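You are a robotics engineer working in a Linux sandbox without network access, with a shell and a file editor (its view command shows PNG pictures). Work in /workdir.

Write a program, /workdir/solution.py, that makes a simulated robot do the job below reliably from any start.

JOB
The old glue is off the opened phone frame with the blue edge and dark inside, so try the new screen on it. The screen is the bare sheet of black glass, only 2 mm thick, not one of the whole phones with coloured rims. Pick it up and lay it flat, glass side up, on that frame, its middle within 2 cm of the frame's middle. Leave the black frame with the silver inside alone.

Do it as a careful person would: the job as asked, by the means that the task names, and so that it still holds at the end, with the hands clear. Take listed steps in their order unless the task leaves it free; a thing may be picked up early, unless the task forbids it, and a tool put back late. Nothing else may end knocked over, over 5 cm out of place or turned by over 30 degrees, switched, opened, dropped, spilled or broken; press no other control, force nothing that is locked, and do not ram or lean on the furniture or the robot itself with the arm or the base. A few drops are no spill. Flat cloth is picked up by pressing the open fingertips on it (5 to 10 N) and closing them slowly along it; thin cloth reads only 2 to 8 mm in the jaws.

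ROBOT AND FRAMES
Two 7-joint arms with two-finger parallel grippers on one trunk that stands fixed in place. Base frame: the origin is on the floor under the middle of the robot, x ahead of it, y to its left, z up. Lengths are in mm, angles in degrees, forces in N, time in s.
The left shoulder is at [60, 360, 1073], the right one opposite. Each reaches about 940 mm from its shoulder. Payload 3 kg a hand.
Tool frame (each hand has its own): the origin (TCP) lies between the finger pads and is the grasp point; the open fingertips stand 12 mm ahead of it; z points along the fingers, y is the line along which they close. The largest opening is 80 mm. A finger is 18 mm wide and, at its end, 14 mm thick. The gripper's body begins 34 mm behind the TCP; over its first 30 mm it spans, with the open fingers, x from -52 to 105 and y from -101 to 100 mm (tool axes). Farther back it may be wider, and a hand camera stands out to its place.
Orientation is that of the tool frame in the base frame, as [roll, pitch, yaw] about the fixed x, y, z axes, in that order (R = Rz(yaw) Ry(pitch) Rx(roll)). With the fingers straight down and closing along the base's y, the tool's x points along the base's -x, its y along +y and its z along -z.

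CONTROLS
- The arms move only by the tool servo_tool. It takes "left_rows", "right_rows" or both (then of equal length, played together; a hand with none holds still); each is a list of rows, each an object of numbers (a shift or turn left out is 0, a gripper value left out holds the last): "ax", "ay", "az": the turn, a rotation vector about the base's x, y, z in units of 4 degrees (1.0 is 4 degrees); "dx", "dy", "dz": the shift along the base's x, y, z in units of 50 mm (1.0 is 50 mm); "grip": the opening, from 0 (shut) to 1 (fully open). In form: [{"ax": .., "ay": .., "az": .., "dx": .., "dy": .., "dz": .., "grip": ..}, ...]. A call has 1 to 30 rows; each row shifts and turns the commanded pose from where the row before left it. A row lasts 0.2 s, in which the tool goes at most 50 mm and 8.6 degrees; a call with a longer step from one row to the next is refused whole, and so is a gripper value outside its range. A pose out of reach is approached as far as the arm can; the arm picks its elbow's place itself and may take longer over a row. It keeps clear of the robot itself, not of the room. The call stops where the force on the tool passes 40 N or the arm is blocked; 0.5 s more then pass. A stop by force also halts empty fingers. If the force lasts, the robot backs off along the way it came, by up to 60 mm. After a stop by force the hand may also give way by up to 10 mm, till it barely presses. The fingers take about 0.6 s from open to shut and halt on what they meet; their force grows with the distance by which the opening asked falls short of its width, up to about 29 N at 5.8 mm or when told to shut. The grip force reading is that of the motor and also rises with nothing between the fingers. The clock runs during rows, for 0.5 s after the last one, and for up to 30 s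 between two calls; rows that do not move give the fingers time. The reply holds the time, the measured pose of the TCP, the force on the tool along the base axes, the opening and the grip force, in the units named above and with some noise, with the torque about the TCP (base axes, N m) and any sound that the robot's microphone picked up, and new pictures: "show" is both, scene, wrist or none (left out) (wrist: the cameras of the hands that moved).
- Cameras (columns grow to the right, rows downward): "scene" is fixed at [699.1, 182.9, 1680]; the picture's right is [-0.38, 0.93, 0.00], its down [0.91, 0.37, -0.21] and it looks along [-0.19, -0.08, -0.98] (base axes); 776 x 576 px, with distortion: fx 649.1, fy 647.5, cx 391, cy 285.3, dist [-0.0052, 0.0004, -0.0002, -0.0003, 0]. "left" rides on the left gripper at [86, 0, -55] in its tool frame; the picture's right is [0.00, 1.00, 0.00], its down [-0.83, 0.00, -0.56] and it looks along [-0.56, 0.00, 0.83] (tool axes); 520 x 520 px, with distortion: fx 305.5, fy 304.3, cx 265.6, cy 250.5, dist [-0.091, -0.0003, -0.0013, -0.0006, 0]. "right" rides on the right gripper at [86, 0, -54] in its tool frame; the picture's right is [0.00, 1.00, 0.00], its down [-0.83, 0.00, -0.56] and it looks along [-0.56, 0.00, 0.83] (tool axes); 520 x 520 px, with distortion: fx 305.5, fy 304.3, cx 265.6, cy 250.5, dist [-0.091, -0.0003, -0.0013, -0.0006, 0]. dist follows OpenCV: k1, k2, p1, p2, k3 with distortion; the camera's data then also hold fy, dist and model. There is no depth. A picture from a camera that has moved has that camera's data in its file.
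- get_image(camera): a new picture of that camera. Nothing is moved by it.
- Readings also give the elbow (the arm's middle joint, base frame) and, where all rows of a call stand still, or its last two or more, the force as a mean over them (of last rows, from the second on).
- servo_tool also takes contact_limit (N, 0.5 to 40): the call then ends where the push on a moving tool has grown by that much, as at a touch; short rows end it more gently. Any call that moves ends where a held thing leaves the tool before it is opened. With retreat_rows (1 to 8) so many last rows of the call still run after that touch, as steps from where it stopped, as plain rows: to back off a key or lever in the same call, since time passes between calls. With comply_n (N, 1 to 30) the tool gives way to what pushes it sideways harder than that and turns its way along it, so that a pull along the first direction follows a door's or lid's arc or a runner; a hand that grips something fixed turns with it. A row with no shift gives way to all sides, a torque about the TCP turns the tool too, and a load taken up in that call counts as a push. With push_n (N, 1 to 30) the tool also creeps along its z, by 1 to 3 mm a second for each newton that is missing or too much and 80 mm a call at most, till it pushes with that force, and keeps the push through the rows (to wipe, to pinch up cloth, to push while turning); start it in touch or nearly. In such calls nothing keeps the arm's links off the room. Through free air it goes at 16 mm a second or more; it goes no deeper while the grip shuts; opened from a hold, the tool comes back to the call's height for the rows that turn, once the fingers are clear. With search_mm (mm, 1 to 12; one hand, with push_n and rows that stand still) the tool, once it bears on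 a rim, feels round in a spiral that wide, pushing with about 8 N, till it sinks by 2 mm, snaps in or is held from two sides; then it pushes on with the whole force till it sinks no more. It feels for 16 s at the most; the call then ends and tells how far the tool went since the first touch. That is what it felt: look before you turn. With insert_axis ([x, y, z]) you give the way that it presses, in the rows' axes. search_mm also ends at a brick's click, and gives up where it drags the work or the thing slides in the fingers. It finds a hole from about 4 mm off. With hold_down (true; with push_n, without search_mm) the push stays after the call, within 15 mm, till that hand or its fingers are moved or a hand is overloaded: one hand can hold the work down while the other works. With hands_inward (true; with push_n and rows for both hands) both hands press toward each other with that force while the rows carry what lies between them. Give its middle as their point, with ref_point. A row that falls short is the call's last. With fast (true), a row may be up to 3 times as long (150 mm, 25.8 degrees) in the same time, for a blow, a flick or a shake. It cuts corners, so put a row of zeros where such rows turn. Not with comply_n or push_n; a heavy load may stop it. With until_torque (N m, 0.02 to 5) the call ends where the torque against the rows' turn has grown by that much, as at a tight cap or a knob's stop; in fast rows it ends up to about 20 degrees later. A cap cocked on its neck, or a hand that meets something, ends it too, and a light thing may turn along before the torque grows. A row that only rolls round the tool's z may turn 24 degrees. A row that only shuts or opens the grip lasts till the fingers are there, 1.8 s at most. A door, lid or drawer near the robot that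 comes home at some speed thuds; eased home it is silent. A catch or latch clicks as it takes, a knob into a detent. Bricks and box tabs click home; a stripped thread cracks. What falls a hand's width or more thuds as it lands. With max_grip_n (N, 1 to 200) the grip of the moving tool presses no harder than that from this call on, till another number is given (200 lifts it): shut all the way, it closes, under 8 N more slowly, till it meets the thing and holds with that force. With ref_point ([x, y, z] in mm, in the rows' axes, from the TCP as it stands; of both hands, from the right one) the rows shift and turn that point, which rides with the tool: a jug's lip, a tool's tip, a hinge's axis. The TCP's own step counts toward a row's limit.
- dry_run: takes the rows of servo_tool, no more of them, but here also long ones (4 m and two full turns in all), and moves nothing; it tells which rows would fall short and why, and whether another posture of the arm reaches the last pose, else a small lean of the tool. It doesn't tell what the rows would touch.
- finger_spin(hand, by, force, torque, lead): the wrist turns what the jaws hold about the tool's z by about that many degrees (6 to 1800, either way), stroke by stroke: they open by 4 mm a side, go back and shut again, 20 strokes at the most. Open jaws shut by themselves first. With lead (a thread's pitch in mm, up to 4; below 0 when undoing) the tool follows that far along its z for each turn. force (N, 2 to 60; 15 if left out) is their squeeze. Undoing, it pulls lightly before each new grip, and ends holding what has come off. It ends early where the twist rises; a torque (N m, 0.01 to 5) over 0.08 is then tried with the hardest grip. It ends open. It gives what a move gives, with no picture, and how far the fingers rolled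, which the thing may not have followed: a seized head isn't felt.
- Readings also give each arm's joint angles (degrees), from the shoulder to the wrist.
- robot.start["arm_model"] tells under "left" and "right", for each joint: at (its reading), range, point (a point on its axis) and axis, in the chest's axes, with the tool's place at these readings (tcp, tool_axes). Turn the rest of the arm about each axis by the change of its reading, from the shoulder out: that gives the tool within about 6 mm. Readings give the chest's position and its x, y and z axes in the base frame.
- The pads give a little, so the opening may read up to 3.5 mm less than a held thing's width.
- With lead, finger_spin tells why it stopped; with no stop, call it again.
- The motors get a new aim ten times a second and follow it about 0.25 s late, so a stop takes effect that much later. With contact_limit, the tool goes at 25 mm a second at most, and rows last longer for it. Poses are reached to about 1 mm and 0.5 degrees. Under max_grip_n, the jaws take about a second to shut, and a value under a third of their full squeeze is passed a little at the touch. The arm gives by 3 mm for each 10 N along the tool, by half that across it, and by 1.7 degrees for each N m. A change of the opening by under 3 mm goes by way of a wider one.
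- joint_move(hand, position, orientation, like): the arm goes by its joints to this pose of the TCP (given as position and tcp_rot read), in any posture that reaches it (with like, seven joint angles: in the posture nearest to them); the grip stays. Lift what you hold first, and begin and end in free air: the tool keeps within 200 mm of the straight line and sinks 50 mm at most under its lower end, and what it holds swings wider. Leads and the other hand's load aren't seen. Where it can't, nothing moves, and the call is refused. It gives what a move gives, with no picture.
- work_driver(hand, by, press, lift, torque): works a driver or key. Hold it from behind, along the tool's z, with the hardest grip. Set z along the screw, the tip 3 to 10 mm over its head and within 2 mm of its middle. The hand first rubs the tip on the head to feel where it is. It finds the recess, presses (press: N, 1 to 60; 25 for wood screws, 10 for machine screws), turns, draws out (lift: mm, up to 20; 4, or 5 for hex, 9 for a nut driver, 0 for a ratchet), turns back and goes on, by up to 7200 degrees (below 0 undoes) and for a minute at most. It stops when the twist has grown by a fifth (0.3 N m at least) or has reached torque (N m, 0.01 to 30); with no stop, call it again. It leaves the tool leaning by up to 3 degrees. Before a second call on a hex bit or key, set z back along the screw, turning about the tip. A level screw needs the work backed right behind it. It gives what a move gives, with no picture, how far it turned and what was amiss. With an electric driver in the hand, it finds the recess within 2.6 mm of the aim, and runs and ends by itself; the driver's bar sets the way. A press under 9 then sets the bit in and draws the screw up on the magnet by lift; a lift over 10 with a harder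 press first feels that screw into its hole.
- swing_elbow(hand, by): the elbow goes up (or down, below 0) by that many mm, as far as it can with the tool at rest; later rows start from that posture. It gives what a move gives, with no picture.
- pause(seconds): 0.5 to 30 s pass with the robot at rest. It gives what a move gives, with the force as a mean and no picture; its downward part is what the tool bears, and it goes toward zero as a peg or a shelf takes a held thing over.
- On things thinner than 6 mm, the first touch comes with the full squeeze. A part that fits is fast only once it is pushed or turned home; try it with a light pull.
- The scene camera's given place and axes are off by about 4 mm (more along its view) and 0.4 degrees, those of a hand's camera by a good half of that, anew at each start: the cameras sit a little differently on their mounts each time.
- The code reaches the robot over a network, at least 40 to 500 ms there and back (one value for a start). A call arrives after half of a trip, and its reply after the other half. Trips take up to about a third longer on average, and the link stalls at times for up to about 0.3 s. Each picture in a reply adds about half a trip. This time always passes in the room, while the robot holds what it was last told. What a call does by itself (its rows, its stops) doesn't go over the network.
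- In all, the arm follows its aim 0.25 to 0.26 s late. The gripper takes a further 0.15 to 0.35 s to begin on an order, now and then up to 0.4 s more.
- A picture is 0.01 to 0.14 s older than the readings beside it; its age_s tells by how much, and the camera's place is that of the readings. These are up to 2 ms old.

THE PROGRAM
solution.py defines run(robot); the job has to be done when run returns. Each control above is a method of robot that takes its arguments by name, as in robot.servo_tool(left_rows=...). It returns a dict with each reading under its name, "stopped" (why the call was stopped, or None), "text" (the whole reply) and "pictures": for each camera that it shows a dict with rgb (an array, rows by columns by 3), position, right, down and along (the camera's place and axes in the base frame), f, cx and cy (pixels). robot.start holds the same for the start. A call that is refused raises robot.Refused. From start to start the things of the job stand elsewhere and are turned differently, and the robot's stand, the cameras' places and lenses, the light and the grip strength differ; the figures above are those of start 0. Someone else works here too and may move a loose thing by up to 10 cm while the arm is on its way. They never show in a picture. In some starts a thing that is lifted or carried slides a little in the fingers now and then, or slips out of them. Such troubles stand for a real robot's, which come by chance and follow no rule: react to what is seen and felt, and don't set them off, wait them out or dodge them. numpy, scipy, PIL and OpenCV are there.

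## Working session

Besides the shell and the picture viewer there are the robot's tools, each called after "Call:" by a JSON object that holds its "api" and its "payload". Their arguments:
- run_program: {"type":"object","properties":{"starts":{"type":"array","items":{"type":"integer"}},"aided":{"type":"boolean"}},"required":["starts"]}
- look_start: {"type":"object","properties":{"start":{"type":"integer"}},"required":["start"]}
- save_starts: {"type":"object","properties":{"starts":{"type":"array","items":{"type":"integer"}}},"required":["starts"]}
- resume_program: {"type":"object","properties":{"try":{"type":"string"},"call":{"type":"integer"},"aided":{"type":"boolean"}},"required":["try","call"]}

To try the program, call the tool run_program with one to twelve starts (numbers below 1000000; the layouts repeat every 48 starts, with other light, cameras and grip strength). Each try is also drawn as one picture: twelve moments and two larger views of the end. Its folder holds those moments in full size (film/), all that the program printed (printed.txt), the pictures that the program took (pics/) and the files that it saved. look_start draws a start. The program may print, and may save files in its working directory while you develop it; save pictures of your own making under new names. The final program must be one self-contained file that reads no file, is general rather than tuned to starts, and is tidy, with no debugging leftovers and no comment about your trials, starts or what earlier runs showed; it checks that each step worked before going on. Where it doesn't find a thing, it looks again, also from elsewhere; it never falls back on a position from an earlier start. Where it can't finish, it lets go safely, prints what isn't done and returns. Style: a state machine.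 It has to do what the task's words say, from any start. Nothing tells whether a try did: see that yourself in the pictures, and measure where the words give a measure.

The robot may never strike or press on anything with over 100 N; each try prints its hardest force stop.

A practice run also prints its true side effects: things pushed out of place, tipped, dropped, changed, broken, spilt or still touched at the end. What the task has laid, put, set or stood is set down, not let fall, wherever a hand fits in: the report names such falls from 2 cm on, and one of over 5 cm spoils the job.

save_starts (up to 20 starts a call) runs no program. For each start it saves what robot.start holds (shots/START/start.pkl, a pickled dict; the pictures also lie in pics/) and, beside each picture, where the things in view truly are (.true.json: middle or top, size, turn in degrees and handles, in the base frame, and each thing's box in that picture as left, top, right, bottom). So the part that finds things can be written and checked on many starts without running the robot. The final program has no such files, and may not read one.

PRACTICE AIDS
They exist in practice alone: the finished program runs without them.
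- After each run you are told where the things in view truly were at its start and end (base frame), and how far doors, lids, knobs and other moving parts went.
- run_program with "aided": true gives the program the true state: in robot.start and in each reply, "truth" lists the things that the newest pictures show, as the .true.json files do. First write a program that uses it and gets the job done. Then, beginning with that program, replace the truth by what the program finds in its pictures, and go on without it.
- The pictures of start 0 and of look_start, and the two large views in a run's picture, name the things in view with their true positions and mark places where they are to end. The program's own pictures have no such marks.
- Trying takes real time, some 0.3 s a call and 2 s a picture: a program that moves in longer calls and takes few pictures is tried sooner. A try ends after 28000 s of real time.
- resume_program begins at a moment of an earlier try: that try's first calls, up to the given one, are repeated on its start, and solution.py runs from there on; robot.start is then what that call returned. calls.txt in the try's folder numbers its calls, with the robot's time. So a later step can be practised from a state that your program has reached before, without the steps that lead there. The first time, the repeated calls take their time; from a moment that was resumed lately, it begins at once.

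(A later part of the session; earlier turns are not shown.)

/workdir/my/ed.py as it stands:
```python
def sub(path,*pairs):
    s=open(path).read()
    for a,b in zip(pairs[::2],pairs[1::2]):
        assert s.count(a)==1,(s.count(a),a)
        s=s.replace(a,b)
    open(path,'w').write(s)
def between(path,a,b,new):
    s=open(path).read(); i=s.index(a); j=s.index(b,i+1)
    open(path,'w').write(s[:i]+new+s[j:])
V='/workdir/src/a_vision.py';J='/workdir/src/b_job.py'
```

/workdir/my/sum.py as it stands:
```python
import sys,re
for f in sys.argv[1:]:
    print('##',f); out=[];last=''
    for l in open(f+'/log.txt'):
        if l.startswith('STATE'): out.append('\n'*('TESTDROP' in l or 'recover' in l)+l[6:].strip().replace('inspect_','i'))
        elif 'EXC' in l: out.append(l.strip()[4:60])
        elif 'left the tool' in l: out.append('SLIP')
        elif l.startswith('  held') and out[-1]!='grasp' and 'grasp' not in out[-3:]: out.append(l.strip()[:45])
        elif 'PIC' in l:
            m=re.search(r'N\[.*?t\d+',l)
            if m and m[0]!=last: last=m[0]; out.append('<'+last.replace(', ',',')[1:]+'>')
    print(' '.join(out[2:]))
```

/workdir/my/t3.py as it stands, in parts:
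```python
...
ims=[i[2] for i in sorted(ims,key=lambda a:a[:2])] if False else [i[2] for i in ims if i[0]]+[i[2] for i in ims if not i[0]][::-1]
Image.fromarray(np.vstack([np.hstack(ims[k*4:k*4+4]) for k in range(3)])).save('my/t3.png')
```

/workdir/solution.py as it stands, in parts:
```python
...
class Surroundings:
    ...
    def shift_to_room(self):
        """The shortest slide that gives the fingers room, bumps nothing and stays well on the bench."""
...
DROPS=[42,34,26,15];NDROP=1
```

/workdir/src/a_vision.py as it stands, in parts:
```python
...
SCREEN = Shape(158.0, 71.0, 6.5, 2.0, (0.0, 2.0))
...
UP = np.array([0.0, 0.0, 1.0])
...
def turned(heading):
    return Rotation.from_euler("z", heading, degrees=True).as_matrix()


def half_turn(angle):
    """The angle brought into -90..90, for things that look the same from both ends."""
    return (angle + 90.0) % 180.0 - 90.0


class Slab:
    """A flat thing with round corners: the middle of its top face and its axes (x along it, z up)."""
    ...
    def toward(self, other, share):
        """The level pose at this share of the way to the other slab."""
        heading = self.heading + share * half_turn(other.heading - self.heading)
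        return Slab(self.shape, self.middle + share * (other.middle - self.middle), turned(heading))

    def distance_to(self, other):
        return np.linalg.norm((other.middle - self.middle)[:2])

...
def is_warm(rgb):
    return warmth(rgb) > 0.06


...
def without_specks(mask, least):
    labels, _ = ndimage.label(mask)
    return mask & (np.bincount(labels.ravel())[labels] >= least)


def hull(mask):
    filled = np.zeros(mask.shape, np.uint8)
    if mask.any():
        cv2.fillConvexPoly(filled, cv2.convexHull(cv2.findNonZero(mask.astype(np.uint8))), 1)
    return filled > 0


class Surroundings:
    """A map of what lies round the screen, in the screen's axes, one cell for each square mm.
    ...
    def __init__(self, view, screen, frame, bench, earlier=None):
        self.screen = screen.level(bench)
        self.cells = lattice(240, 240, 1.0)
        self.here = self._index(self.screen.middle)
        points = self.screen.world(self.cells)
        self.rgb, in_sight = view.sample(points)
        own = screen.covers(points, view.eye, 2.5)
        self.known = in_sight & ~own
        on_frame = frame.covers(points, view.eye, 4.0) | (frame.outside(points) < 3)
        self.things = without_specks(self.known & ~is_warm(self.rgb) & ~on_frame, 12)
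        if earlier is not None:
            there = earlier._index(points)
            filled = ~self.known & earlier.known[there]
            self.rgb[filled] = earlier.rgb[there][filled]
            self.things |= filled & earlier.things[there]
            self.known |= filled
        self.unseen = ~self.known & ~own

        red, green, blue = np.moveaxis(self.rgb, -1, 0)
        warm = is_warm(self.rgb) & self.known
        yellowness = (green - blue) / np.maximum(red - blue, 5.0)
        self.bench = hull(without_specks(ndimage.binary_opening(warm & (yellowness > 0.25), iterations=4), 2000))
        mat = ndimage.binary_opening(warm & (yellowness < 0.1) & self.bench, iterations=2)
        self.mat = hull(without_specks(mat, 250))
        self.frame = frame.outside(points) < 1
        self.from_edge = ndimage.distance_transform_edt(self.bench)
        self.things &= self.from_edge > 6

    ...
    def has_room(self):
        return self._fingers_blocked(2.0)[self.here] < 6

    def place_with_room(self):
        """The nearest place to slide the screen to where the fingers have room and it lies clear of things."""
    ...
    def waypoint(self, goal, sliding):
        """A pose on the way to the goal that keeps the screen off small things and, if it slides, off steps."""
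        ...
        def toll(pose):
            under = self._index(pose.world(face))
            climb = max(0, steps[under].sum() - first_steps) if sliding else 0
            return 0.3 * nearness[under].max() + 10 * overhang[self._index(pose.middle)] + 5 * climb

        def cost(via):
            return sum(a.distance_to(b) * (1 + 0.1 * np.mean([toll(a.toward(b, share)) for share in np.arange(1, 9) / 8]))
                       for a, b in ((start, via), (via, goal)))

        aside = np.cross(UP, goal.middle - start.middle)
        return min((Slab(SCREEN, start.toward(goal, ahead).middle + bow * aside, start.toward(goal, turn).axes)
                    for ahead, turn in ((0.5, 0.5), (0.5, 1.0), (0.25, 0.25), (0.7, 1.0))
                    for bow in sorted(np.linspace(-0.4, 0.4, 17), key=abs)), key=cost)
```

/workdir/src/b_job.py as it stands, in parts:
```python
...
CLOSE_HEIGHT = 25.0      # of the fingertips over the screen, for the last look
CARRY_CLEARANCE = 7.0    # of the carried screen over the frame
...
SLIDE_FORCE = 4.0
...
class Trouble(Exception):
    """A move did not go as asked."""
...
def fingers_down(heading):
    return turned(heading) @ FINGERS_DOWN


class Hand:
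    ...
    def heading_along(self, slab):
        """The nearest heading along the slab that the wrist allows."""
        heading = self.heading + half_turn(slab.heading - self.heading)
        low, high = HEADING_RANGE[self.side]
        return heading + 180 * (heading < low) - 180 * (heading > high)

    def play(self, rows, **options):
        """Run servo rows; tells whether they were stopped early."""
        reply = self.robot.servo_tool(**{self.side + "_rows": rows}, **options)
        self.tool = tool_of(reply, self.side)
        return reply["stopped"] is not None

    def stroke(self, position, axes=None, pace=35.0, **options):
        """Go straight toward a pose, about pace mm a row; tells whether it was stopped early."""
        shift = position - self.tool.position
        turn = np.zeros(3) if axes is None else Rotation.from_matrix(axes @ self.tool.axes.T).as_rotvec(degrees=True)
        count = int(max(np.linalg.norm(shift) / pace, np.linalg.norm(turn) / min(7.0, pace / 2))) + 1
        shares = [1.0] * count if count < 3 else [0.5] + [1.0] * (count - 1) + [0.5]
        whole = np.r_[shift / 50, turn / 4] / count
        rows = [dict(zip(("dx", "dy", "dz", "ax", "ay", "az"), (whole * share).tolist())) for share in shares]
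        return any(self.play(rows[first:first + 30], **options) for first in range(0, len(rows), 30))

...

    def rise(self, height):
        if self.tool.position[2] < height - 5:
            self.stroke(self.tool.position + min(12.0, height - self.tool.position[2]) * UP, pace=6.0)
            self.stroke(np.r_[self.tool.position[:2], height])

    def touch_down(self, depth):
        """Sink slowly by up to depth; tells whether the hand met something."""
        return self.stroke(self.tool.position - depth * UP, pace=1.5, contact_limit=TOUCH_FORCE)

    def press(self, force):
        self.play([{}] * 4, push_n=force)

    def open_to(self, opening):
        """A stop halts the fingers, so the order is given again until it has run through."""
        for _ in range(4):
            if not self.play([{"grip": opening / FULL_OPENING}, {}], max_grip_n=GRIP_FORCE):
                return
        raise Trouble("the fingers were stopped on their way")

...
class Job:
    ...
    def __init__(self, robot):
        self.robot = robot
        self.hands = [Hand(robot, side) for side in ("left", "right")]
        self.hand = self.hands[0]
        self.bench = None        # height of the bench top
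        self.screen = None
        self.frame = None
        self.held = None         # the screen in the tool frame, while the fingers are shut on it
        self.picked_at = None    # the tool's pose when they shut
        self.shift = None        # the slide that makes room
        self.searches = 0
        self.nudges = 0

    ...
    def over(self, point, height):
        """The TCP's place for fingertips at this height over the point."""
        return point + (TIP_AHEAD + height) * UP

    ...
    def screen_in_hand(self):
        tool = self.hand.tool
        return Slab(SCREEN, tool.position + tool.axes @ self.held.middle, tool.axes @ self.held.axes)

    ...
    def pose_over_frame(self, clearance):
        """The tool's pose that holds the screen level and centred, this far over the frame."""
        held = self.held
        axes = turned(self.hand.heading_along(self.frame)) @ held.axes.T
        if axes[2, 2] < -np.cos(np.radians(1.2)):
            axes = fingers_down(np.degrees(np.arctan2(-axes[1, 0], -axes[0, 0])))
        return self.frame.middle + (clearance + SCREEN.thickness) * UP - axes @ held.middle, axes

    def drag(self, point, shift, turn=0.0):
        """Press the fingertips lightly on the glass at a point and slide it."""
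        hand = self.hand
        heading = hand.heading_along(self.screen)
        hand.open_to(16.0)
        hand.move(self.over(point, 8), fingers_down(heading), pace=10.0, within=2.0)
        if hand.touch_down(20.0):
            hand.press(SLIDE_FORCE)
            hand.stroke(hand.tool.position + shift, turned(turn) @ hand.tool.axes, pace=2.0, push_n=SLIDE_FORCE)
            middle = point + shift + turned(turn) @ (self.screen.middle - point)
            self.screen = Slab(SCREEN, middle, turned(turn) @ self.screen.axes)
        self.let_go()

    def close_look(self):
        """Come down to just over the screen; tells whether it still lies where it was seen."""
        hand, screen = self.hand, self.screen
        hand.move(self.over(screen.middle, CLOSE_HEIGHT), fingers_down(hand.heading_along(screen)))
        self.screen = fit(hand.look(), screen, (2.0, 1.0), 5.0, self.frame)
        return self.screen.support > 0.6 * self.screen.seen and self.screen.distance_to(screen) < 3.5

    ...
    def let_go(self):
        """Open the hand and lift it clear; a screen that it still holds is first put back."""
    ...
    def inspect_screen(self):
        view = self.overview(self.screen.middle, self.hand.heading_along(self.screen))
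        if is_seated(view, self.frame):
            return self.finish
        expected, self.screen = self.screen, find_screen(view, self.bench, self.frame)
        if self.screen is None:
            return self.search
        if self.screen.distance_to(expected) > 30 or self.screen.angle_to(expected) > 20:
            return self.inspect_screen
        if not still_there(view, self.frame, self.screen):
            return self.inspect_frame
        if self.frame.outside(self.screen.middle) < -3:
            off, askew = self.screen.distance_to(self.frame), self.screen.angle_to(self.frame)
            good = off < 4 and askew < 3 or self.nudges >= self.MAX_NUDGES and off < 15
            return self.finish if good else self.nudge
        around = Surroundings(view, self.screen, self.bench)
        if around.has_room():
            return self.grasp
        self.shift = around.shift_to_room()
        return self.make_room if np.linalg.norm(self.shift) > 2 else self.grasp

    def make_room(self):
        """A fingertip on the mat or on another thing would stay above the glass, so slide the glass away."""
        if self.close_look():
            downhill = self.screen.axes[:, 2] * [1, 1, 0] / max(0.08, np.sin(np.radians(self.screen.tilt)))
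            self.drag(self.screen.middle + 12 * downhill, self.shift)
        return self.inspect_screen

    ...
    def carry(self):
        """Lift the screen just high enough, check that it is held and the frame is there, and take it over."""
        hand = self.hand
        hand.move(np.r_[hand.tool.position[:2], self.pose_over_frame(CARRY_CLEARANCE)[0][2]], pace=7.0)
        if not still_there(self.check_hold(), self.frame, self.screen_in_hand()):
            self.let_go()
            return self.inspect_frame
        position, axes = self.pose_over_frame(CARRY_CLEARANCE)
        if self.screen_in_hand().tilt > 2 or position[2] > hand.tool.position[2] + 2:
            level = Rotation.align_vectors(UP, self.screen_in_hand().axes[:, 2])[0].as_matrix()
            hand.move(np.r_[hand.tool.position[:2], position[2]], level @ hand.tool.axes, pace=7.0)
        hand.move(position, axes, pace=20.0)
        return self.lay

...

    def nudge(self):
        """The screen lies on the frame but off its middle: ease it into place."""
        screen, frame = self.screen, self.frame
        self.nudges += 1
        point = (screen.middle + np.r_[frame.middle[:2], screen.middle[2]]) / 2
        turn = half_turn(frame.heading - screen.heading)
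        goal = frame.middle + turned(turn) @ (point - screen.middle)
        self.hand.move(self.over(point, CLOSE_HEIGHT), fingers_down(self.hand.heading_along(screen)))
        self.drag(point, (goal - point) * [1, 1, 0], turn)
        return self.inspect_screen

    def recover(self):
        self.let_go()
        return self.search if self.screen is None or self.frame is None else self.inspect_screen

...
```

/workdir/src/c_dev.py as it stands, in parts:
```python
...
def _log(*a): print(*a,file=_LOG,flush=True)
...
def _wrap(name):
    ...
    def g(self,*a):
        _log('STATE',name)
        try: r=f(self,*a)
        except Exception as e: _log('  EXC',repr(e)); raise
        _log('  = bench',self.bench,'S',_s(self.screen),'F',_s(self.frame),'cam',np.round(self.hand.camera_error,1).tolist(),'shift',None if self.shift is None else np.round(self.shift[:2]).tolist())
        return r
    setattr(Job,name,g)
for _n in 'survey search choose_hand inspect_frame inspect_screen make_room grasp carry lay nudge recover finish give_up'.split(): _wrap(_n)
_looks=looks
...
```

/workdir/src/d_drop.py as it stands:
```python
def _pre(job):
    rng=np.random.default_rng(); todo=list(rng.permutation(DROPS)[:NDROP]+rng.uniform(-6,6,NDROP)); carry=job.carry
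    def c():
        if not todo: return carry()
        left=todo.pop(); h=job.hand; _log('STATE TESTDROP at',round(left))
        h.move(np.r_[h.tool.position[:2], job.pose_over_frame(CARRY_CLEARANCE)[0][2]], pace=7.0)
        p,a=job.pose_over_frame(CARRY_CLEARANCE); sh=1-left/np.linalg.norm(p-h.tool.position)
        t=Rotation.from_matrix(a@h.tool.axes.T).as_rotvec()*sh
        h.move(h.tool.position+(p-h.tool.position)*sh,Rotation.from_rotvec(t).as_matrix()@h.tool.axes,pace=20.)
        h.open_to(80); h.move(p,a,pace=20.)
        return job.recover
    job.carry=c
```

View /workdir/my/t3.png

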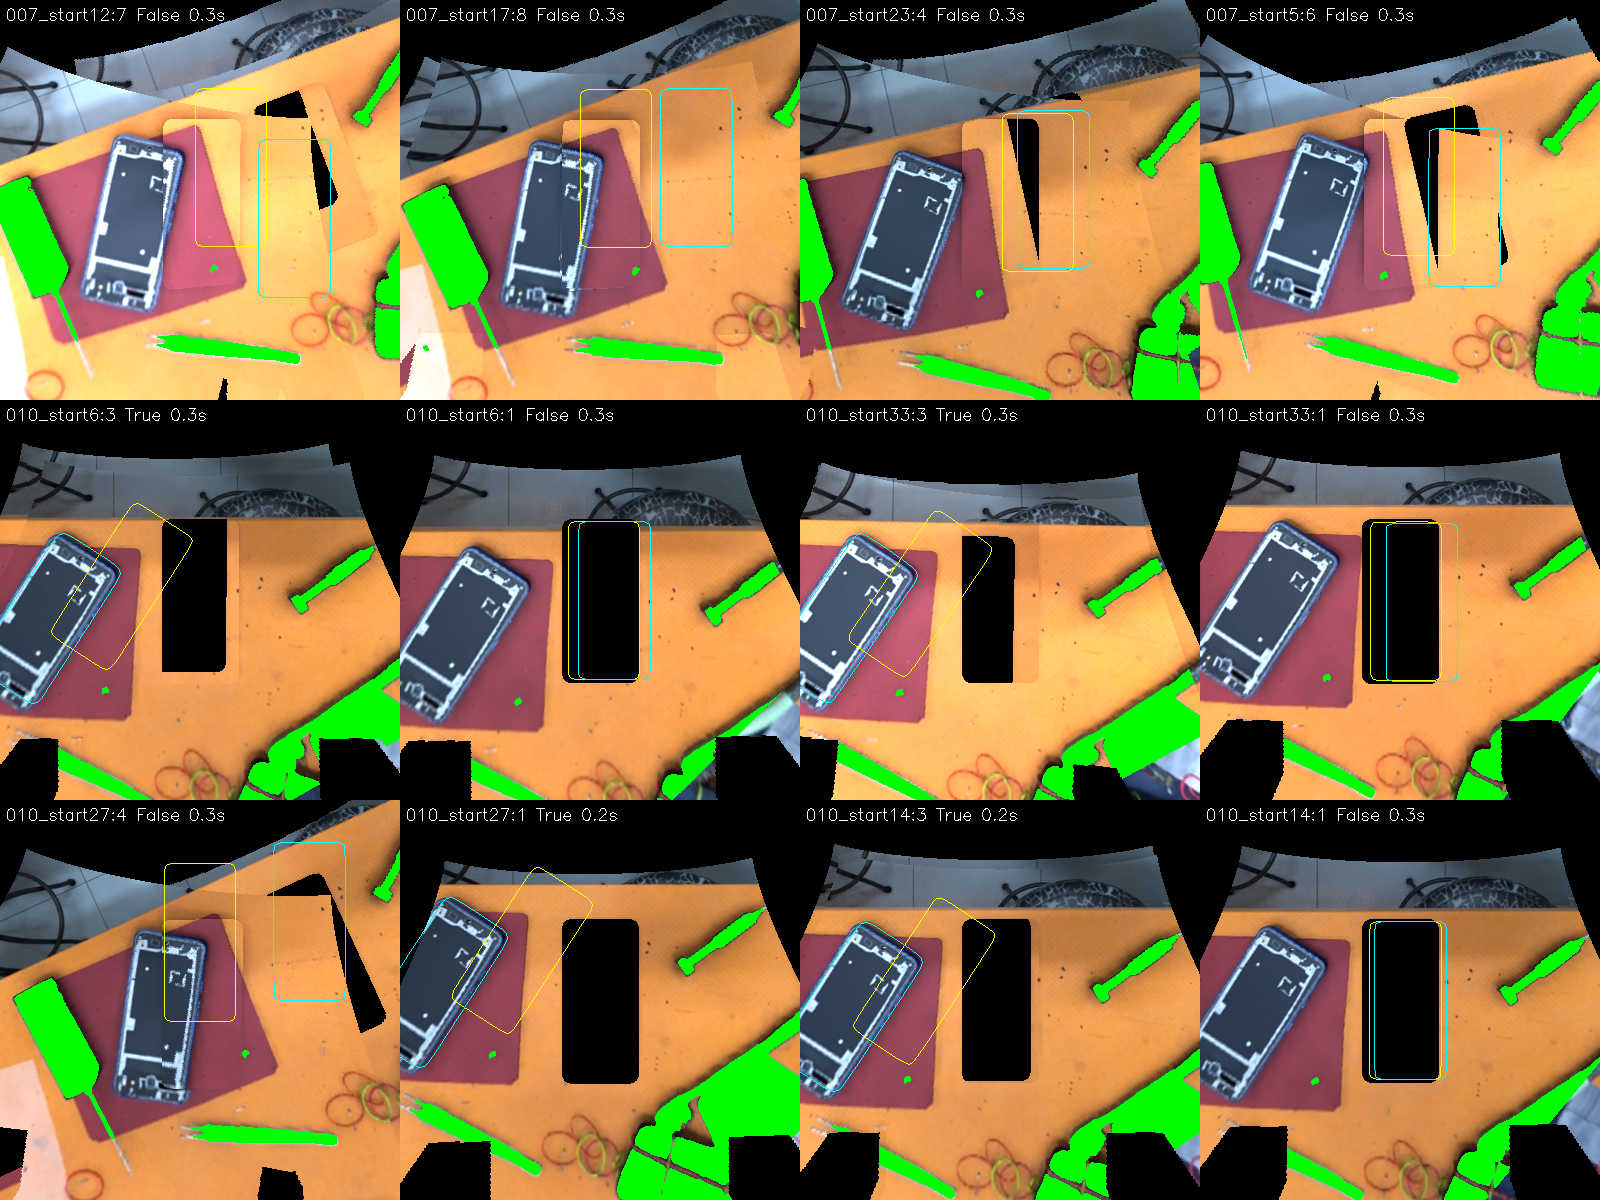

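```bash
cd /workdir && cat > my/e22.py <<'E'
import sys; sys.path.insert(0,'my')
from ed import *
sub(V,
'''        self.things = without_specks(self.known & ~is_warm(self.rgb) & ~on_frame, 12)
''','''        self.things = without_specks(self.known & ~on_frame & ~is_warm(self.rgb), 12)
        open_ground = ndimage.binary_erosion(self.known & ~on_frame, iterations=8)
        self.things |= without_specks(open_ground & stands_out(self.rgb), 70)
''',
'''        self.known = in_sight & ~own
''','''        self.known, self.unseen = in_sight & ~own, ~in_sight & ~own
''',
'''        self.unseen = ~self.known & ~own
''','''            self.unseen &= earlier.unseen[there]
''',
'''def hull(mask):''','''def stands_out(rgb):
    """Marks thin things whose colour is much like that of the bench, such as rubber bands."""
    ground = cv2.medianBlur(np.clip(rgb, 0, 255).astype(np.uint8), 17).astype(np.float32)
    return np.abs(rgb - ground).sum(-1) > 0.13 * ground.sum(-1) + 6


def hull(mask):''',
'''        def cost(via):
            return sum(a.distance_to(b) * (1 + 0.1 * np.mean([toll(a.toward(b, share)) for share in np.arange(1, 9) / 8]))
                       for a, b in ((start, via), (via, goal)))

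        aside = np.cross(UP, goal.middle - start.middle)
        return min((Slab(SCREEN, start.toward(goal, ahead).middle + bow * aside, start.toward(goal, turn).axes)
                    for ahead, turn in ((0.5, 0.5), (0.5, 1.0), (0.25, 0.25), (0.7, 1.0))
                    for bow in sorted(np.linspace(-0.4, 0.4, 17), key=abs)), key=cost)
''','''        def leg(a, b):
            return a.distance_to(b) * (1 + 0.1 * np.mean([toll(a.toward(b, k / 8)) for k in range(1, 9)]))

        aside = np.cross(UP, goal.middle - start.middle)
        choices = [Slab(SCREEN, start.toward(goal, ahead).middle + bow * aside, start.toward(goal, turn).axes)
                   for ahead, turn in ((0.5, 0.5), (0.5, 1.0), (0.25, 0.25), (0.7, 1.0))
                   for bow in np.linspace(-0.4, 0.4, 17)]
        return min(choices, key=lambda via: round(leg(start, via) + leg(via, goal), 2))
''')
between(J,"    def stroke(self, position","    def rise(",'''    def follow(self, poses, pace, **options):
        """Go straight from pose to pose, about pace mm a row; tells whether it was stopped early."""
        steps, position, axes = [], self.tool.position, self.tool.axes
        for next_position, next_axes in poses:
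            shift, turn = next_position - position, Rotation.from_matrix(next_axes @ axes.T).as_rotvec(degrees=True)
            count = int(max(np.linalg.norm(shift) / pace, np.linalg.norm(turn) / min(7.0, pace / 2))) + 1
            steps += [np.r_[shift / 50, turn / 4] / count] * count
            position, axes = next_position, next_axes
        if len(steps) > 2:
            steps = (np.pad(steps, ((1, 0), (0, 0))) + np.pad(steps, ((0, 1), (0, 0)))) / 2
        rows = [dict(zip(("dx", "dy", "dz", "ax", "ay", "az"), step.tolist())) for step in steps]
        return any(self.play(rows[first:first + 30], **options) for first in range(0, len(rows), 30))

    def stroke(self, position, axes=None, pace=35.0, **options):
        return self.follow([(position, self.tool.axes if axes is None else axes)], pace, **options)

    def move(self, position, axes=None, pace=35.0, within=6.0, via=()):
        """Go through free air to a pose, correcting until it is reached."""
        goal = (position, self.tool.axes if axes is None else axes)
        for poses in ([*via, goal], [goal], [goal]):
            if self.follow(poses, pace):
                raise Trouble("the arm met something or lost its load")
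            if np.linalg.norm(position - self.tool.position) < within:
                return
        if np.linalg.norm(position - self.tool.position) > within + 2:
            raise Trouble("the arm cannot reach the place")

    def taking(self, slab, goal):
        """The pose, at the present height, to which the tool goes to take a slab along to the goal."""
        turn = turned(half_turn(goal.heading - slab.heading))
        middle = np.r_[goal.middle[:2], slab.middle[2]]
        return middle + turn @ (self.tool.position - slab.middle), turn @ self.tool.axes

''')
between(J,"    def drag(self","    def close_look",'''    def drag(self, point, *way):
        """Press the fingertips lightly on the glass at a point and slide it from pose to pose."""
        hand = self.hand
        hand.open_to(16.0)
        hand.move(self.over(point, 8), fingers_down(hand.heading_along(self.screen)), pace=10.0, within=2.0)
        if hand.touch_down(20.0):
            hand.press(SLIDE_FORCE)
            if not hand.follow([hand.taking(self.screen, pose) for pose in way], 2.0, push_n=SLIDE_FORCE):
                self.screen = self.screen.toward(way[-1], 1.0)
        self.let_go()

''')
between(J,"    def nudge(self):","    def recover",'''    def nudge(self):
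        """The screen lies on the frame but off its middle: ease it into place."""
        self.nudges += 1
        point = self.screen.toward(self.frame, 0.5).middle
        self.hand.move(self.over(point, CLOSE_HEIGHT), fingers_down(self.hand.heading_along(self.screen)))
        self.drag(point, self.frame)
        return self.inspect_screen

''')
sub(J,
'''        self.shift = None        # the slide that makes room
''','''        self.around = None       # the map of what lies round the screen
        self.way = None          # waypoint and goal of the screen's next move
''',
'''        around = Surroundings(view, self.screen, self.bench)
        if around.has_room():
            return self.grasp
        self.shift = around.shift_to_room()
        return self.make_room if np.linalg.norm(self.shift) > 2 else self.grasp
''','''        self.around = Surroundings(view, self.screen, self.frame, self.bench, self.around)
        return self.plan

    def plan(self):
        place = self.screen if self.around.has_room() else self.around.place_with_room()
        sliding = self.screen.distance_to(place) > 2
        goal = place if sliding else self.frame
        self.way = self.around.waypoint(goal, sliding), goal
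        return self.make_room if sliding else self.grasp
''',
"12 * downhill, self.shift)","12 * downhill, *self.way)",
"        hand.move(position, axes, pace=20.0)\n","        hand.move(position, axes, pace=20.0, via=[hand.taking(self.screen_in_hand(), self.way[0])])\n",
"good = off < 4 and askew < 3 or self.nudges >= self.MAX_NUDGES and off < 15","good = (off < 5 and askew < 4) or (self.nudges >= self.MAX_NUDGES and off < 15)",
)
sub('/workdir/src/c_dev.py',"'shift',None if self.shift is None else np.round(self.shift[:2]).tolist()","'way',None if self.way is None else [np.round([*p.middle[:2],p.heading]).tolist() for p in self.way]","inspect_screen make_room","inspect_screen plan make_room")
open('/workdir/src/d_drop.py','w').write('''def _pre(job):
    rng=np.random.default_rng(); todo=list(rng.uniform(*DROPS,NDROP)); carry=job.carry
    def c():
        if not todo: return carry()
        sh=todo.pop(); h=job.hand; _log('STATE TESTDROP at',round(sh,2))
        h.move(np.r_[h.tool.position[:2], job.pose_over_frame(CARRY_CLEARANCE)[0][2]], pace=7.0)
        s=job.screen_in_hand(); w,g=job.way; p,a=job.pose_over_frame(CARRY_CLEARANCE)
        if sh<1: h.move(*h.taking(s,s.toward(w,sh)),pace=20.)
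        else: h.move(*h.taking(s,w.toward(g,sh-1)),pace=20.,via=[h.taking(s,w)])
        h.open_to(80); h.move(p,a,pace=20.)
        return job.recover
    job.carry=c
''')
E
python3 my/e22.py && sed -i "s/for k in range(3)/for k in range(1)/" my/t3.py && python3 my/t3.py; (cat src/a_vision.py src/b_job.py src/c_dev.py src/d_drop.py; echo "DROPS=(0.4,1.5);NDROP=2") > solution.py
```

```text
007_start12:15 err 4.8 (array([656., 174., 787.]), 11.0, 8.0)
```

View /workdir/my/t3.png

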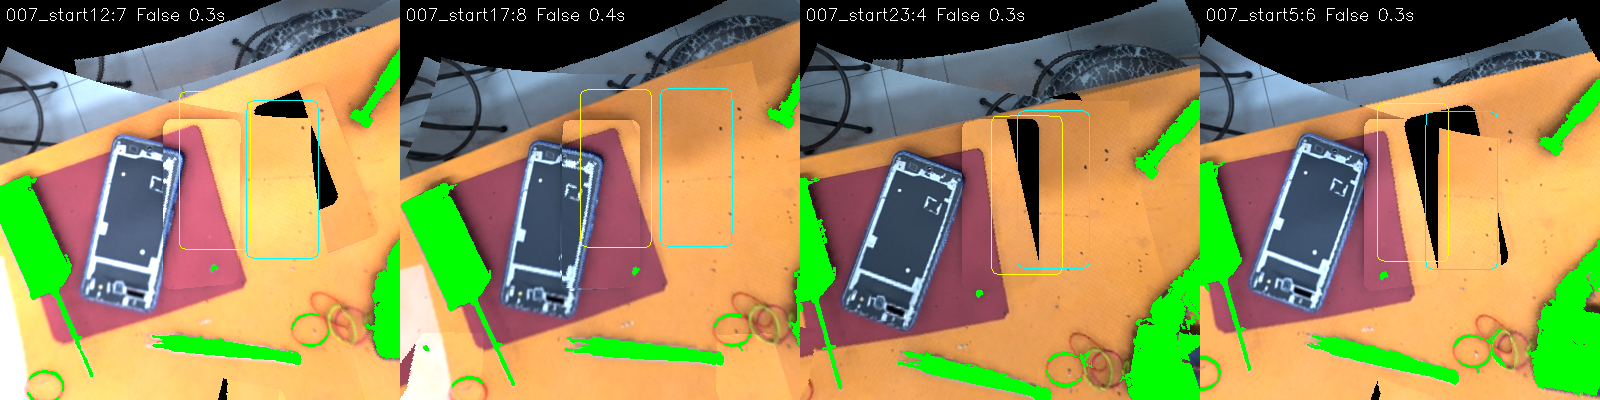

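Call:
{"api": "run_program", "payload": {"starts": [27,7,20,38,44], "aided": true}}

```text
start 27: the program ran to its end; ended at 145 s after 101 calls; force stops 1, the hardest at 40 N; side effects: none; picture: runs/011_start27/film.png
truly, at the start (base frame, mm): new phone screen middle [623.0, 248.0, 781.0], turned -45.0 degrees; blue phone frame screen seat top [727.0, 119.0, 789.0], turned -78.0 degrees; silver precision screwdriver middle [477.0, 422.0, 786.0], turned -103.0 degrees; cleaning toothbrush middle [573.0, 386.0, 786.0], turned -11.0 degrees; silver screwdriver swivel top middle [493.0, 489.0, 789.0], turned to -0.0 degrees (shut 0.0, open 360.0); dirty cleaning rag middle [562.0, 482.0, 782.0], its own corners [[508.0, 552.0, 780.0], [545.0, 397.0, 780.0], [578.0, 404.0, 783.0], [539.0, 556.0, 781.0]], 71% lying open; pink rubber band middle [592.0, 480.0, 785.0]; screen glue tube middle [460.0, 483.0, 790.0], turned -93.0 degrees; charging board middle [613.0, 449.0, 782.0], turned -45.0 degrees; SIM card middle [623.0, 415.0, 781.0], turned -45.0 degrees; phone back cover middle [619.0, 472.0, 781.0], turned -20.0 degrees; stretched orange rubber band middle [662.0, 439.0, 788.0]; grey precision screwdriver middle [482.0, 289.0, 787.0], turned 170.0 degrees; grey screwdriver swivel top middle [540.0, 279.0, 789.0], turned to -0.0 degrees (shut 0.0, open 360.0); stretched pink rubber band middle [650.0, 508.0, 789.0]; stretched green rubber band middle [672.0, 458.0, 788.0]
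truly, at the end (base frame, mm): new phone screen middle [728.0, 118.0, 791.0], turned -78.0 degrees; blue phone frame screen seat top [726.0, 119.0, 789.0], turned -78.0 degrees; blue phone frame middle [726.0, 119.0, 786.0], turned -78.0 degrees; work mat middle [744.0, 120.0, 781.0], turned -45.0 degrees; glue remover power button middle [795.0, 59.0, 807.0], slid to -0.0 (shut 0.0, open 2.0); glue remover speed button middle [767.0, 28.0, 807.0], slid to -0.0 (shut 0.0, open 2.0); electric glue remover middle [773.0, 35.0, 794.0], turned 48.0 degrees; glue remover rod middle [842.0, 111.0, 794.0], turned to 0.0 degrees (shut 0.0, open 360.0); tweezers spring leg middle [807.0, 247.0, 785.0], turned to -0.0 degrees (shut 0.0, open 3.0); steel tweezers middle [806.0, 250.0, 781.0], turned -74.0 degrees; red rubber band middle [917.0, 106.0, 781.0]; peeled screen film middle [901.0, 34.0, 780.0], its own corners [[816.0, 14.0, 780.0], [856.0, -38.0, 780.0], [992.0, 52.0, 780.0], [944.0, 105.0, 781.0]], 100% lying open; orange rubber band middle [755.0, 324.0, 781.0]; orange rubber band middle [728.0, 334.0, 782.0]; green rubber band middle [735.0, 349.0, 784.0]; pink rubber band middle [732.0, 361.0, 781.0]
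truly, parts that move: silver screwdriver swivel top turns from 0 (shut) to 360 (open) degrees: -0 at the start, -0 to -0 on the way, -0 at the end; grey screwdriver swivel top turns from 0 (shut) to 360 (open) degrees: -0 at the start, -0 to -0 on the way, -0 at the end; glue remover power button slides from 0 (shut) to 2 (open) mm: -0 at the start, -0 to -0 on the way, -0 at the end; glue remover speed button slides from 0 (shut) to 2 (open) mm: -0 at the start, -0 to -0 on the way, -0 at the end; glue remover rod turns from 0 (shut) to 360 (open) degrees: 0 at the start, 0 to 0 on the way, 0 at the end; tweezers spring leg turns from 0 (shut) to 3 (open) degrees: -0 at the start, -0 to -0 on the way, -0 at the end
Done: the screen lies flat on the frame with the blue edge.

start 7: the program ran to its end; ended at 176 s after 121 calls; force stops 2, the hardest at 40 N; side effects: none; picture: runs/011_start7/film.png
truly, at the start (base frame, mm): new phone screen middle [673.0, 262.0, 781.0], turned -45.0 degrees; blue phone frame screen seat top [762.0, 154.0, 789.0], turned -78.0 degrees; grey precision screwdriver middle [517.0, 325.0, 787.0], turned 170.0 degrees; grey screwdriver swivel top middle [575.0, 314.0, 789.0], turned to -0.0 degrees (shut 0.0, open 360.0); silver precision screwdriver middle [512.0, 458.0, 786.0], turned -103.0 degrees; cleaning toothbrush middle [608.0, 421.0, 786.0], turned -11.0 degrees; screen glue tube middle [495.0, 518.0, 790.0], turned -93.0 degrees; silver screwdriver swivel top middle [528.0, 524.0, 789.0], turned to -0.0 degrees (shut 0.0, open 360.0); SIM card middle [659.0, 450.0, 781.0], turned -45.0 degrees; dirty cleaning rag middle [597.0, 517.0, 782.0], its own corners [[543.0, 587.0, 780.0], [580.0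, 432.0, 780.0], [613.0, 439.0, 783.0], [575.0, 592.0, 781.0]], 71% lying open; charging board middle [648.0, 484.0, 782.0], turned -45.0 degrees; pink rubber band middle [628.0, 515.0, 785.0]; pink rubber band middle [626.0, 520.0, 783.0]; phone back cover middle [654.0, 507.0, 781.0], turned -20.0 degrees; stretched orange rubber band middle [698.0, 475.0, 788.0]; phone middle [378.0, 534.0, 784.0], turned -37.0 degrees
truly, at the end (base frame, mm): new phone screen middle [762.0, 151.0, 791.0], turned -78.0 degrees; blue phone frame screen seat top [762.0, 155.0, 789.0], turned -78.0 degrees; blue phone frame middle [762.0, 155.0, 786.0], turned -78.0 degrees; work mat middle [780.0, 155.0, 781.0], turned -45.0 degrees; glue remover power button middle [830.0, 95.0, 807.0], slid to -0.0 (shut 0.0, open 2.0); glue remover speed button middle [802.0, 64.0, 807.0], slid to -0.0 (shut 0.0, open 2.0); electric glue remover middle [808.0, 70.0, 794.0], turned 48.0 degrees; glue remover rod middle [877.0, 147.0, 794.0], turned to 0.0 degrees (shut 0.0, open 360.0); tweezers spring leg middle [843.0, 282.0, 785.0], turned to -0.0 degrees (shut 0.0, open 3.0); steel tweezers middle [842.0, 286.0, 781.0], turned -74.0 degrees; red rubber band middle [952.0, 141.0, 781.0]; peeled screen film middle [936.0, 69.0, 780.0], its own corners [[851.0, 49.0, 780.0], [892.0, -3.0, 780.0], [1027.0, 87.0, 780.0], [979.0, 140.0, 781.0]], 100% lying open; orange rubber band middle [790.0, 359.0, 781.0]; orange rubber band middle [763.0, 370.0, 782.0]; green rubber band middle [770.0, 384.0, 784.0]; grey screwdriver swivel top middle [575.0, 314.0, 789.0], turned to -0.0 degrees (shut 0.0, open 360.0)
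truly, parts that move: grey screwdriver swivel top turns from 0 (shut) to 360 (open) degrees: -0 at the start, -0 to -0 on the way, -0 at the end; silver screwdriver swivel top turns from 0 (shut) to 360 (open) degrees: -0 at the start, -0 to -0 on the way, -0 at the end; glue remover power button slides from 0 (shut) to 2 (open) mm: -0 at the start, -0 to -0 on the way, -0 at the end; glue remover speed button slides from 0 (shut) to 2 (open) mm: -0 at the start, -0 to -0 on the way, -0 at the end; glue remover rod turns from 0 (shut) to 360 (open) degrees: 0 at the start, 0 to 0 on the way, 0 at the end; tweezers spring leg turns from 0 (shut) to 3 (open) degrees: -0 at the start, -0 to -0 on the way, -0 at the end
Done: the screen lies flat on the frame with the blue edge.

start 20: the program ran to its end; ended at 140 s after 79 calls; force stops 2, the hardest at 40 N; side effects: none; picture: runs/011_start20/film.png
truly, at the start (base frame, mm): new phone screen middle [585.0, 191.0, 781.0], turned -45.0 degrees; blue phone frame screen seat top [692.0, 83.0, 789.0], turned -78.0 degrees; pink rubber band middle [557.0, 445.0, 785.0]; dirty cleaning rag middle [526.0, 446.0, 782.0], its own corners [[473.0, 517.0, 780.0], [510.0, 362.0, 780.0], [543.0, 369.0, 783.0], [504.0, 521.0, 781.0]], 71% lying open; silver screwdriver swivel top middle [457.0, 454.0, 789.0], turned to -0.0 degrees (shut 0.0, open 360.0); charging board middle [577.0, 413.0, 782.0], turned -45.0 degrees; phone back cover middle [583.0, 436.0, 781.0], turned -20.0 degrees; silver precision screwdriver middle [441.0, 387.0, 786.0], turned -103.0 degrees; stretched pink rubber band middle [614.0, 472.0, 789.0]; screen glue tube middle [425.0, 447.0, 790.0], turned -93.0 degrees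; cleaning toothbrush middle [538.0, 350.0, 786.0], turned -11.0 degrees; SIM card middle [588.0, 380.0, 781.0], turned -45.0 degrees; stretched orange rubber band middle [627.0, 404.0, 788.0]; stretched green rubber band middle [636.0, 422.0, 788.0]; rubber-banded phone middle [642.0, 411.0, 787.0], turned -156.0 degrees; glue remover speed button middle [732.0, -7.0, 807.0], slid to -0.0 (shut 0.0, open 2.0)
truly, at the end (base frame, mm): new phone screen middle [689.0, 85.0, 791.0], turned -78.0 degrees; blue phone frame screen seat top [692.0, 83.0, 789.0], turned -78.0 degrees; blue phone frame middle [692.0, 83.0, 786.0], turned -78.0 degrees; work mat middle [710.0, 84.0, 781.0], turned -45.0 degrees; glue remover power button middle [760.0, 23.0, 807.0], slid to -0.0 (shut 0.0, open 2.0); glue remover speed button middle [732.0, -7.0, 807.0], slid to -0.0 (shut 0.0, open 2.0); electric glue remover middle [738.0, -1.0, 794.0], turned 48.0 degrees; glue remover rod middle [807.0, 75.0, 794.0], turned to 0.0 degrees (shut 0.0, open 360.0); tweezers spring leg middle [772.0, 211.0, 785.0], turned to -0.0 degrees (shut 0.0, open 3.0); steel tweezers middle [771.0, 215.0, 781.0], turned -74.0 degrees; red rubber band middle [881.0, 71.0, 781.0]; peeled screen film middle [866.0, -1.0, 780.0], its own corners [[780.0, -22.0, 780.0], [821.0, -74.0, 780.0], [957.0, 16.0, 780.0], [908.0, 69.0, 781.0]], 100% lying open; orange rubber band middle [720.0, 288.0, 781.0]; orange rubber band middle [692.0, 299.0, 782.0]; green rubber band middle [700.0, 313.0, 784.0]; grey screwdriver swivel top middle [505.0, 244.0, 789.0], turned to 0.2 degrees (shut 0.0, open 360.0)
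truly, parts that move: silver screwdriver swivel top turns from 0 (shut) to 360 (open) degrees: -0 at the start, -0 to -0 on the way, -0 at the end; glue remover speed button slides from 0 (shut) to 2 (open) mm: -0 at the start, -0 to -0 on the way, -0 at the end; glue remover power button slides from 0 (shut) to 2 (open) mm: -0 at the start, -0 to -0 on the way, -0 at the end; glue remover rod turns from 0 (shut) to 360 (open) degrees: 0 at the start, 0 to 0 on the way, 0 at the end; tweezers spring leg turns from 0 (shut) to 3 (open) degrees: -0 at the start, -0 to -0 on the way, -0 at the end; grey screwdriver swivel top turns from 0 (shut) to 360 (open) degrees: -0 at the start, -0 to 0.2 on the way, 0.2 at the end
Done: the screen lies flat on the frame with the blue edge.

start 38: the program ran to its end; ended at 74 s after 47 calls; force stops 0; side effects: none; picture: runs/011_start38/film.png
truly, at the start (base frame, mm): new phone screen middle [620.0, 223.0, 781.0], turned -45.0 degrees; blue phone frame screen seat top [727.0, 119.0, 789.0], turned -78.0 degrees; grey screwdriver swivel top middle [540.0, 279.0, 789.0], turned to -0.0 degrees (shut 0.0, open 360.0); cleaning toothbrush middle [573.0, 386.0, 786.0], turned -11.0 degrees; grey precision screwdriver middle [481.0, 289.0, 787.0], turned 170.0 degrees; silver precision screwdriver middle [477.0, 423.0, 786.0], turned -103.0 degrees; vibration motor middle [602.0, 424.0, 782.0], turned -45.0 degrees; flex tab middle [489.0, 448.0, 780.0], turned -45.0 degrees; SIM card middle [623.0, 415.0, 781.0], turned -45.0 degrees; charging board middle [613.0, 449.0, 782.0], turned -45.0 degrees; silver screwdriver swivel top middle [492.0, 489.0, 789.0], turned to -0.0 degrees (shut 0.0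, open 360.0); dirty cleaning rag middle [562.0, 482.0, 782.0], its own corners [[508.0, 552.0, 780.0], [545.0, 397.0, 780.0], [578.0, 404.0, 783.0], [539.0, 557.0, 781.0]], 71% lying open; screen glue tube middle [460.0, 483.0, 790.0], turned -93.0 degrees; pink rubber band middle [592.0, 480.0, 785.0]; pink rubber band middle [590.0, 485.0, 783.0]; phone back cover middle [619.0, 472.0, 781.0], turned -20.0 degrees
truly, at the end (base frame, mm): new phone screen middle [725.0, 119.0, 791.0], turned -78.0 degrees; blue phone frame screen seat top [727.0, 119.0, 789.0], turned -78.0 degrees; blue phone frame middle [727.0, 119.0, 786.0], turned -78.0 degrees; work mat middle [745.0, 120.0, 781.0], turned -45.0 degrees; glue remover power button middle [796.0, 59.0, 807.0], slid to -0.0 (shut 0.0, open 2.0); glue remover speed button middle [768.0, 28.0, 807.0], slid to -0.0 (shut 0.0, open 2.0); electric glue remover middle [773.0, 35.0, 794.0], turned 48.0 degrees; earth clip middle [735.0, 210.0, 783.0], turned -25.0 degrees; glue remover rod middle [842.0, 111.0, 794.0], turned to 0.0 degrees (shut 0.0, open 360.0); tweezers spring leg middle [807.0, 247.0, 785.0], turned to -0.0 degrees (shut 0.0, open 3.0); steel tweezers middle [806.0, 251.0, 781.0], turned -74.0 degrees; red rubber band middle [917.0, 106.0, 781.0]; peeled screen film middle [901.0, 34.0, 780.0], its own corners [[816.0, 14.0, 780.0], [856.0, -38.0, 780.0], [992.0, 52.0, 780.0], [944.0, 105.0, 781.0]], 100% lying open; orange rubber band middle [755.0, 324.0, 781.0]; orange rubber band middle [728.0, 335.0, 782.0]; green rubber band middle [735.0, 349.0, 784.0]
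truly, parts that move: grey screwdriver swivel top turns from 0 (shut) to 360 (open) degrees: -0 at the start, -0 to -0 on the way, -0 at the end; silver screwdriver swivel top turns from 0 (shut) to 360 (open) degrees: -0 at the start, -0 to -0 on the way, -0 at the end; glue remover power button slides from 0 (shut) to 2 (open) mm: -0 at the start, -0 to -0 on the way, -0 at the end; glue remover speed button slides from 0 (shut) to 2 (open) mm: -0 at the start, -0 to -0 on the way, -0 at the end; glue remover rod turns from 0 (shut) to 360 (open) degrees: 0 at the start, 0 to 0 on the way, 0 at the end; tweezers spring leg turns from 0 (shut) to 3 (open) degrees: -0 at the start, -0 to -0 on the way, -0 at the end
Done: the screen lies flat on the frame with the blue edge.

start 44: the program ran to its end; ended at 81 s after 43 calls; force stops 0; side effects: none; picture: runs/011_start44/film.png
truly, at the start (base frame, mm): new phone screen middle [646.0, 263.0, 781.0], turned -45.0 degrees; blue phone frame screen seat top [762.0, 154.0, 789.0], turned -78.0 degrees; silver precision screwdriver middle [512.0, 458.0, 786.0], turned -103.0 degrees; screen glue tube middle [495.0, 518.0, 790.0], turned -93.0 degrees; silver screwdriver swivel top middle [528.0, 524.0, 789.0], turned to -0.0 degrees (shut 0.0, open 360.0); flex tab middle [525.0, 483.0, 780.0], turned -45.0 degrees; glue remover speed button middle [803.0, 63.0, 807.0], slid to -0.0 (shut 0.0, open 2.0); electric glue remover middle [809.0, 70.0, 794.0], turned 48.0 degrees; dirty cleaning rag middle [597.0, 517.0, 782.0], its own corners [[543.0, 587.0, 780.0], [580.0, 432.0, 780.0], [613.0, 439.0, 783.0], [575.0, 592.0, 781.0]], 71% lying open; screen heater dial middle [427.0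, 617.0, 810.0], turned to 0.0 degrees (shut 0.0, open 180.0); cleaning toothbrush middle [608.0, 421.0, 786.0], turned -11.0 degrees; phone middle [378.0, 534.0, 784.0], turned -37.0 degrees; pink rubber band middle [628.0, 515.0, 785.0]; grey precision screwdriver middle [517.0, 325.0, 787.0], turned 170.0 degrees; pink rubber band middle [626.0, 520.0, 783.0]; glue remover power button middle [831.0, 94.0, 807.0], slid to -0.0 (shut 0.0, open 2.0)
truly, at the end (base frame, mm): new phone screen middle [759.0, 156.0, 791.0], turned -78.0 degrees; blue phone frame screen seat top [763.0, 154.0, 789.0], turned -78.0 degrees; blue phone frame middle [763.0, 154.0, 786.0], turned -78.0 degrees; work mat middle [781.0, 155.0, 781.0], turned -45.0 degrees; glue remover power button middle [831.0, 94.0, 807.0], slid to -0.0 (shut 0.0, open 2.0); glue remover speed button middle [803.0, 63.0, 807.0], slid to -0.0 (shut 0.0, open 2.0); electric glue remover middle [809.0, 70.0, 794.0], turned 48.0 degrees; glue remover rod middle [878.0, 146.0, 794.0], turned to 0.0 degrees (shut 0.0, open 360.0); tweezers spring leg middle [843.0, 282.0, 785.0], turned to -0.0 degrees (shut 0.0, open 3.0); steel tweezers middle [842.0, 286.0, 781.0], turned -74.0 degrees; red rubber band middle [952.0, 141.0, 781.0]; peeled screen film middle [936.0, 69.0, 780.0], its own corners [[851.0, 49.0, 780.0], [892.0, -3.0, 780.0], [1027.0, 87.0, 780.0], [979.0, 140.0, 781.0]], 100% lying open; orange rubber band middle [790.0, 359.0, 781.0]; orange rubber band middle [763.0, 370.0, 782.0]; grey screwdriver swivel top middle [575.0, 314.0, 789.0], turned to -0.0 degrees (shut 0.0, open 360.0); green rubber band middle [770.0, 384.0, 784.0]
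truly, parts that move: silver screwdriver swivel top turns from 0 (shut) to 360 (open) degrees: -0 at the start, -0 to -0 on the way, -0 at the end; glue remover speed button slides from 0 (shut) to 2 (open) mm: -0 at the start, -0 to -0 on the way, -0 at the end; screen heater dial turns from 0 (shut) to 180 (open) degrees: 0 at the start, 0 to 0 on the way, 0 at the end; glue remover power button slides from 0 (shut) to 2 (open) mm: -0 at the start, -0 to -0 on the way, -0 at the end; grey screwdriver swivel top turns from 0 (shut) to 360 (open) degrees: -0 at the start, -0 to -0 on the way, -0 at the end; glue remover rod turns from 0 (shut) to 360 (open) degrees: 0 at the start, 0 to 0 on the way, 0 at the end; tweezers spring leg turns from 0 (shut) to 3 (open) degrees: -0 at the start, -0 to -0 on the way, -0 at the end
Done: the screen lies flat on the frame with the blue edge.
```

```bash
cd /workdir && sed -i "s/print(' '.join(out\[2:\]))/print(' '.join(out[2:]).replace(' plan','').replace('iscreen','i').replace(\"Trouble('the arm met something or lost its load')\",'T')); print('CLIP',*dict.fromkeys(re.findall(r'E(\\\\[.*?t\\\\d+)',open(f+'\/log.txt').read())))/" my/sum.py && python3 my/sum.py runs/011* | cut -c1-700
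```

```text
## runs/011_start20
iframe <[585,191,781] h45 t0> i grasp <[565,214,781] h46 t0> i make_room i <[527,192,781] h46 t0> grasp 
recover i <[524,195,781] h46 t0> grasp 
TESTDROP at 1.25 
recover i <[649,102,791] h12 t0> i nudge i <[689,85,791] h12 t0> finish
CLIP [700, 175, 783] h65 t0
## runs/011_start27
iframe <[623,248,781] h45 t0> i grasp 
TESTDROP at 0.46 
recover i <[634,208,782] h29 t1> i make_room i <[622,226,781] h23 t0> grasp 
TESTDROP at 1.23 
recover i <[670,144,791] h12 t7> i make_room i <[613,208,782] h5 t1> grasp carry <[614,208,800] h5 t1> lay <[727,118,801] h12 t1> i <[728,118,791] h12 t0> finish
CLIP [735, 210, 783] h65 t0 [735, 211, 783] h65 t0
## runs/011_start38
iframe <[620,223,781] h45 t0> i grasp <[618,253,781] h45 t0> i grasp 
TESTDROP at 1.22 
recover i <[681,132,791] h12 t0> i nudge i <[725,119,791] h12 t0> finish
CLIP [735, 211, 783] h65 t0 [735, 210, 783] h65 t0
## runs/011_start44
iframe <[646,263,781] h45 t0> i grasp 
TESTDROP at 1.28 
recover i <[704,177,791] h12 t0> i nudge i <[759,156,791] h12 t0> finish
CLIP [771, 246, 783] h65 t0
## runs/011_start7
iframe <[673,262,781] h45 t0> i make_room i <[666,271,781] h45 t0> grasp SLIP 
TESTDROP at 0.97 
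recover i <[686,190,789] h14 t11> i make_room i <[644,241,782] h7 t1> grasp 
TESTDROP at 0.65 
recover i <[678,206,787] h9 t8> i make_room i <[643,249,782] h1 t1> grasp carry <[643,250,800] h1 t1> lay <[762,151,801] h12 t1> held [-0.7, 1.0, 9.0] [-1.2, 0.3, -0.4] [762. i <[762,151,791] h12 t0> finish
CLIP [771, 246, 783] h65 t0 [770, 246, 783] h65 t0
```

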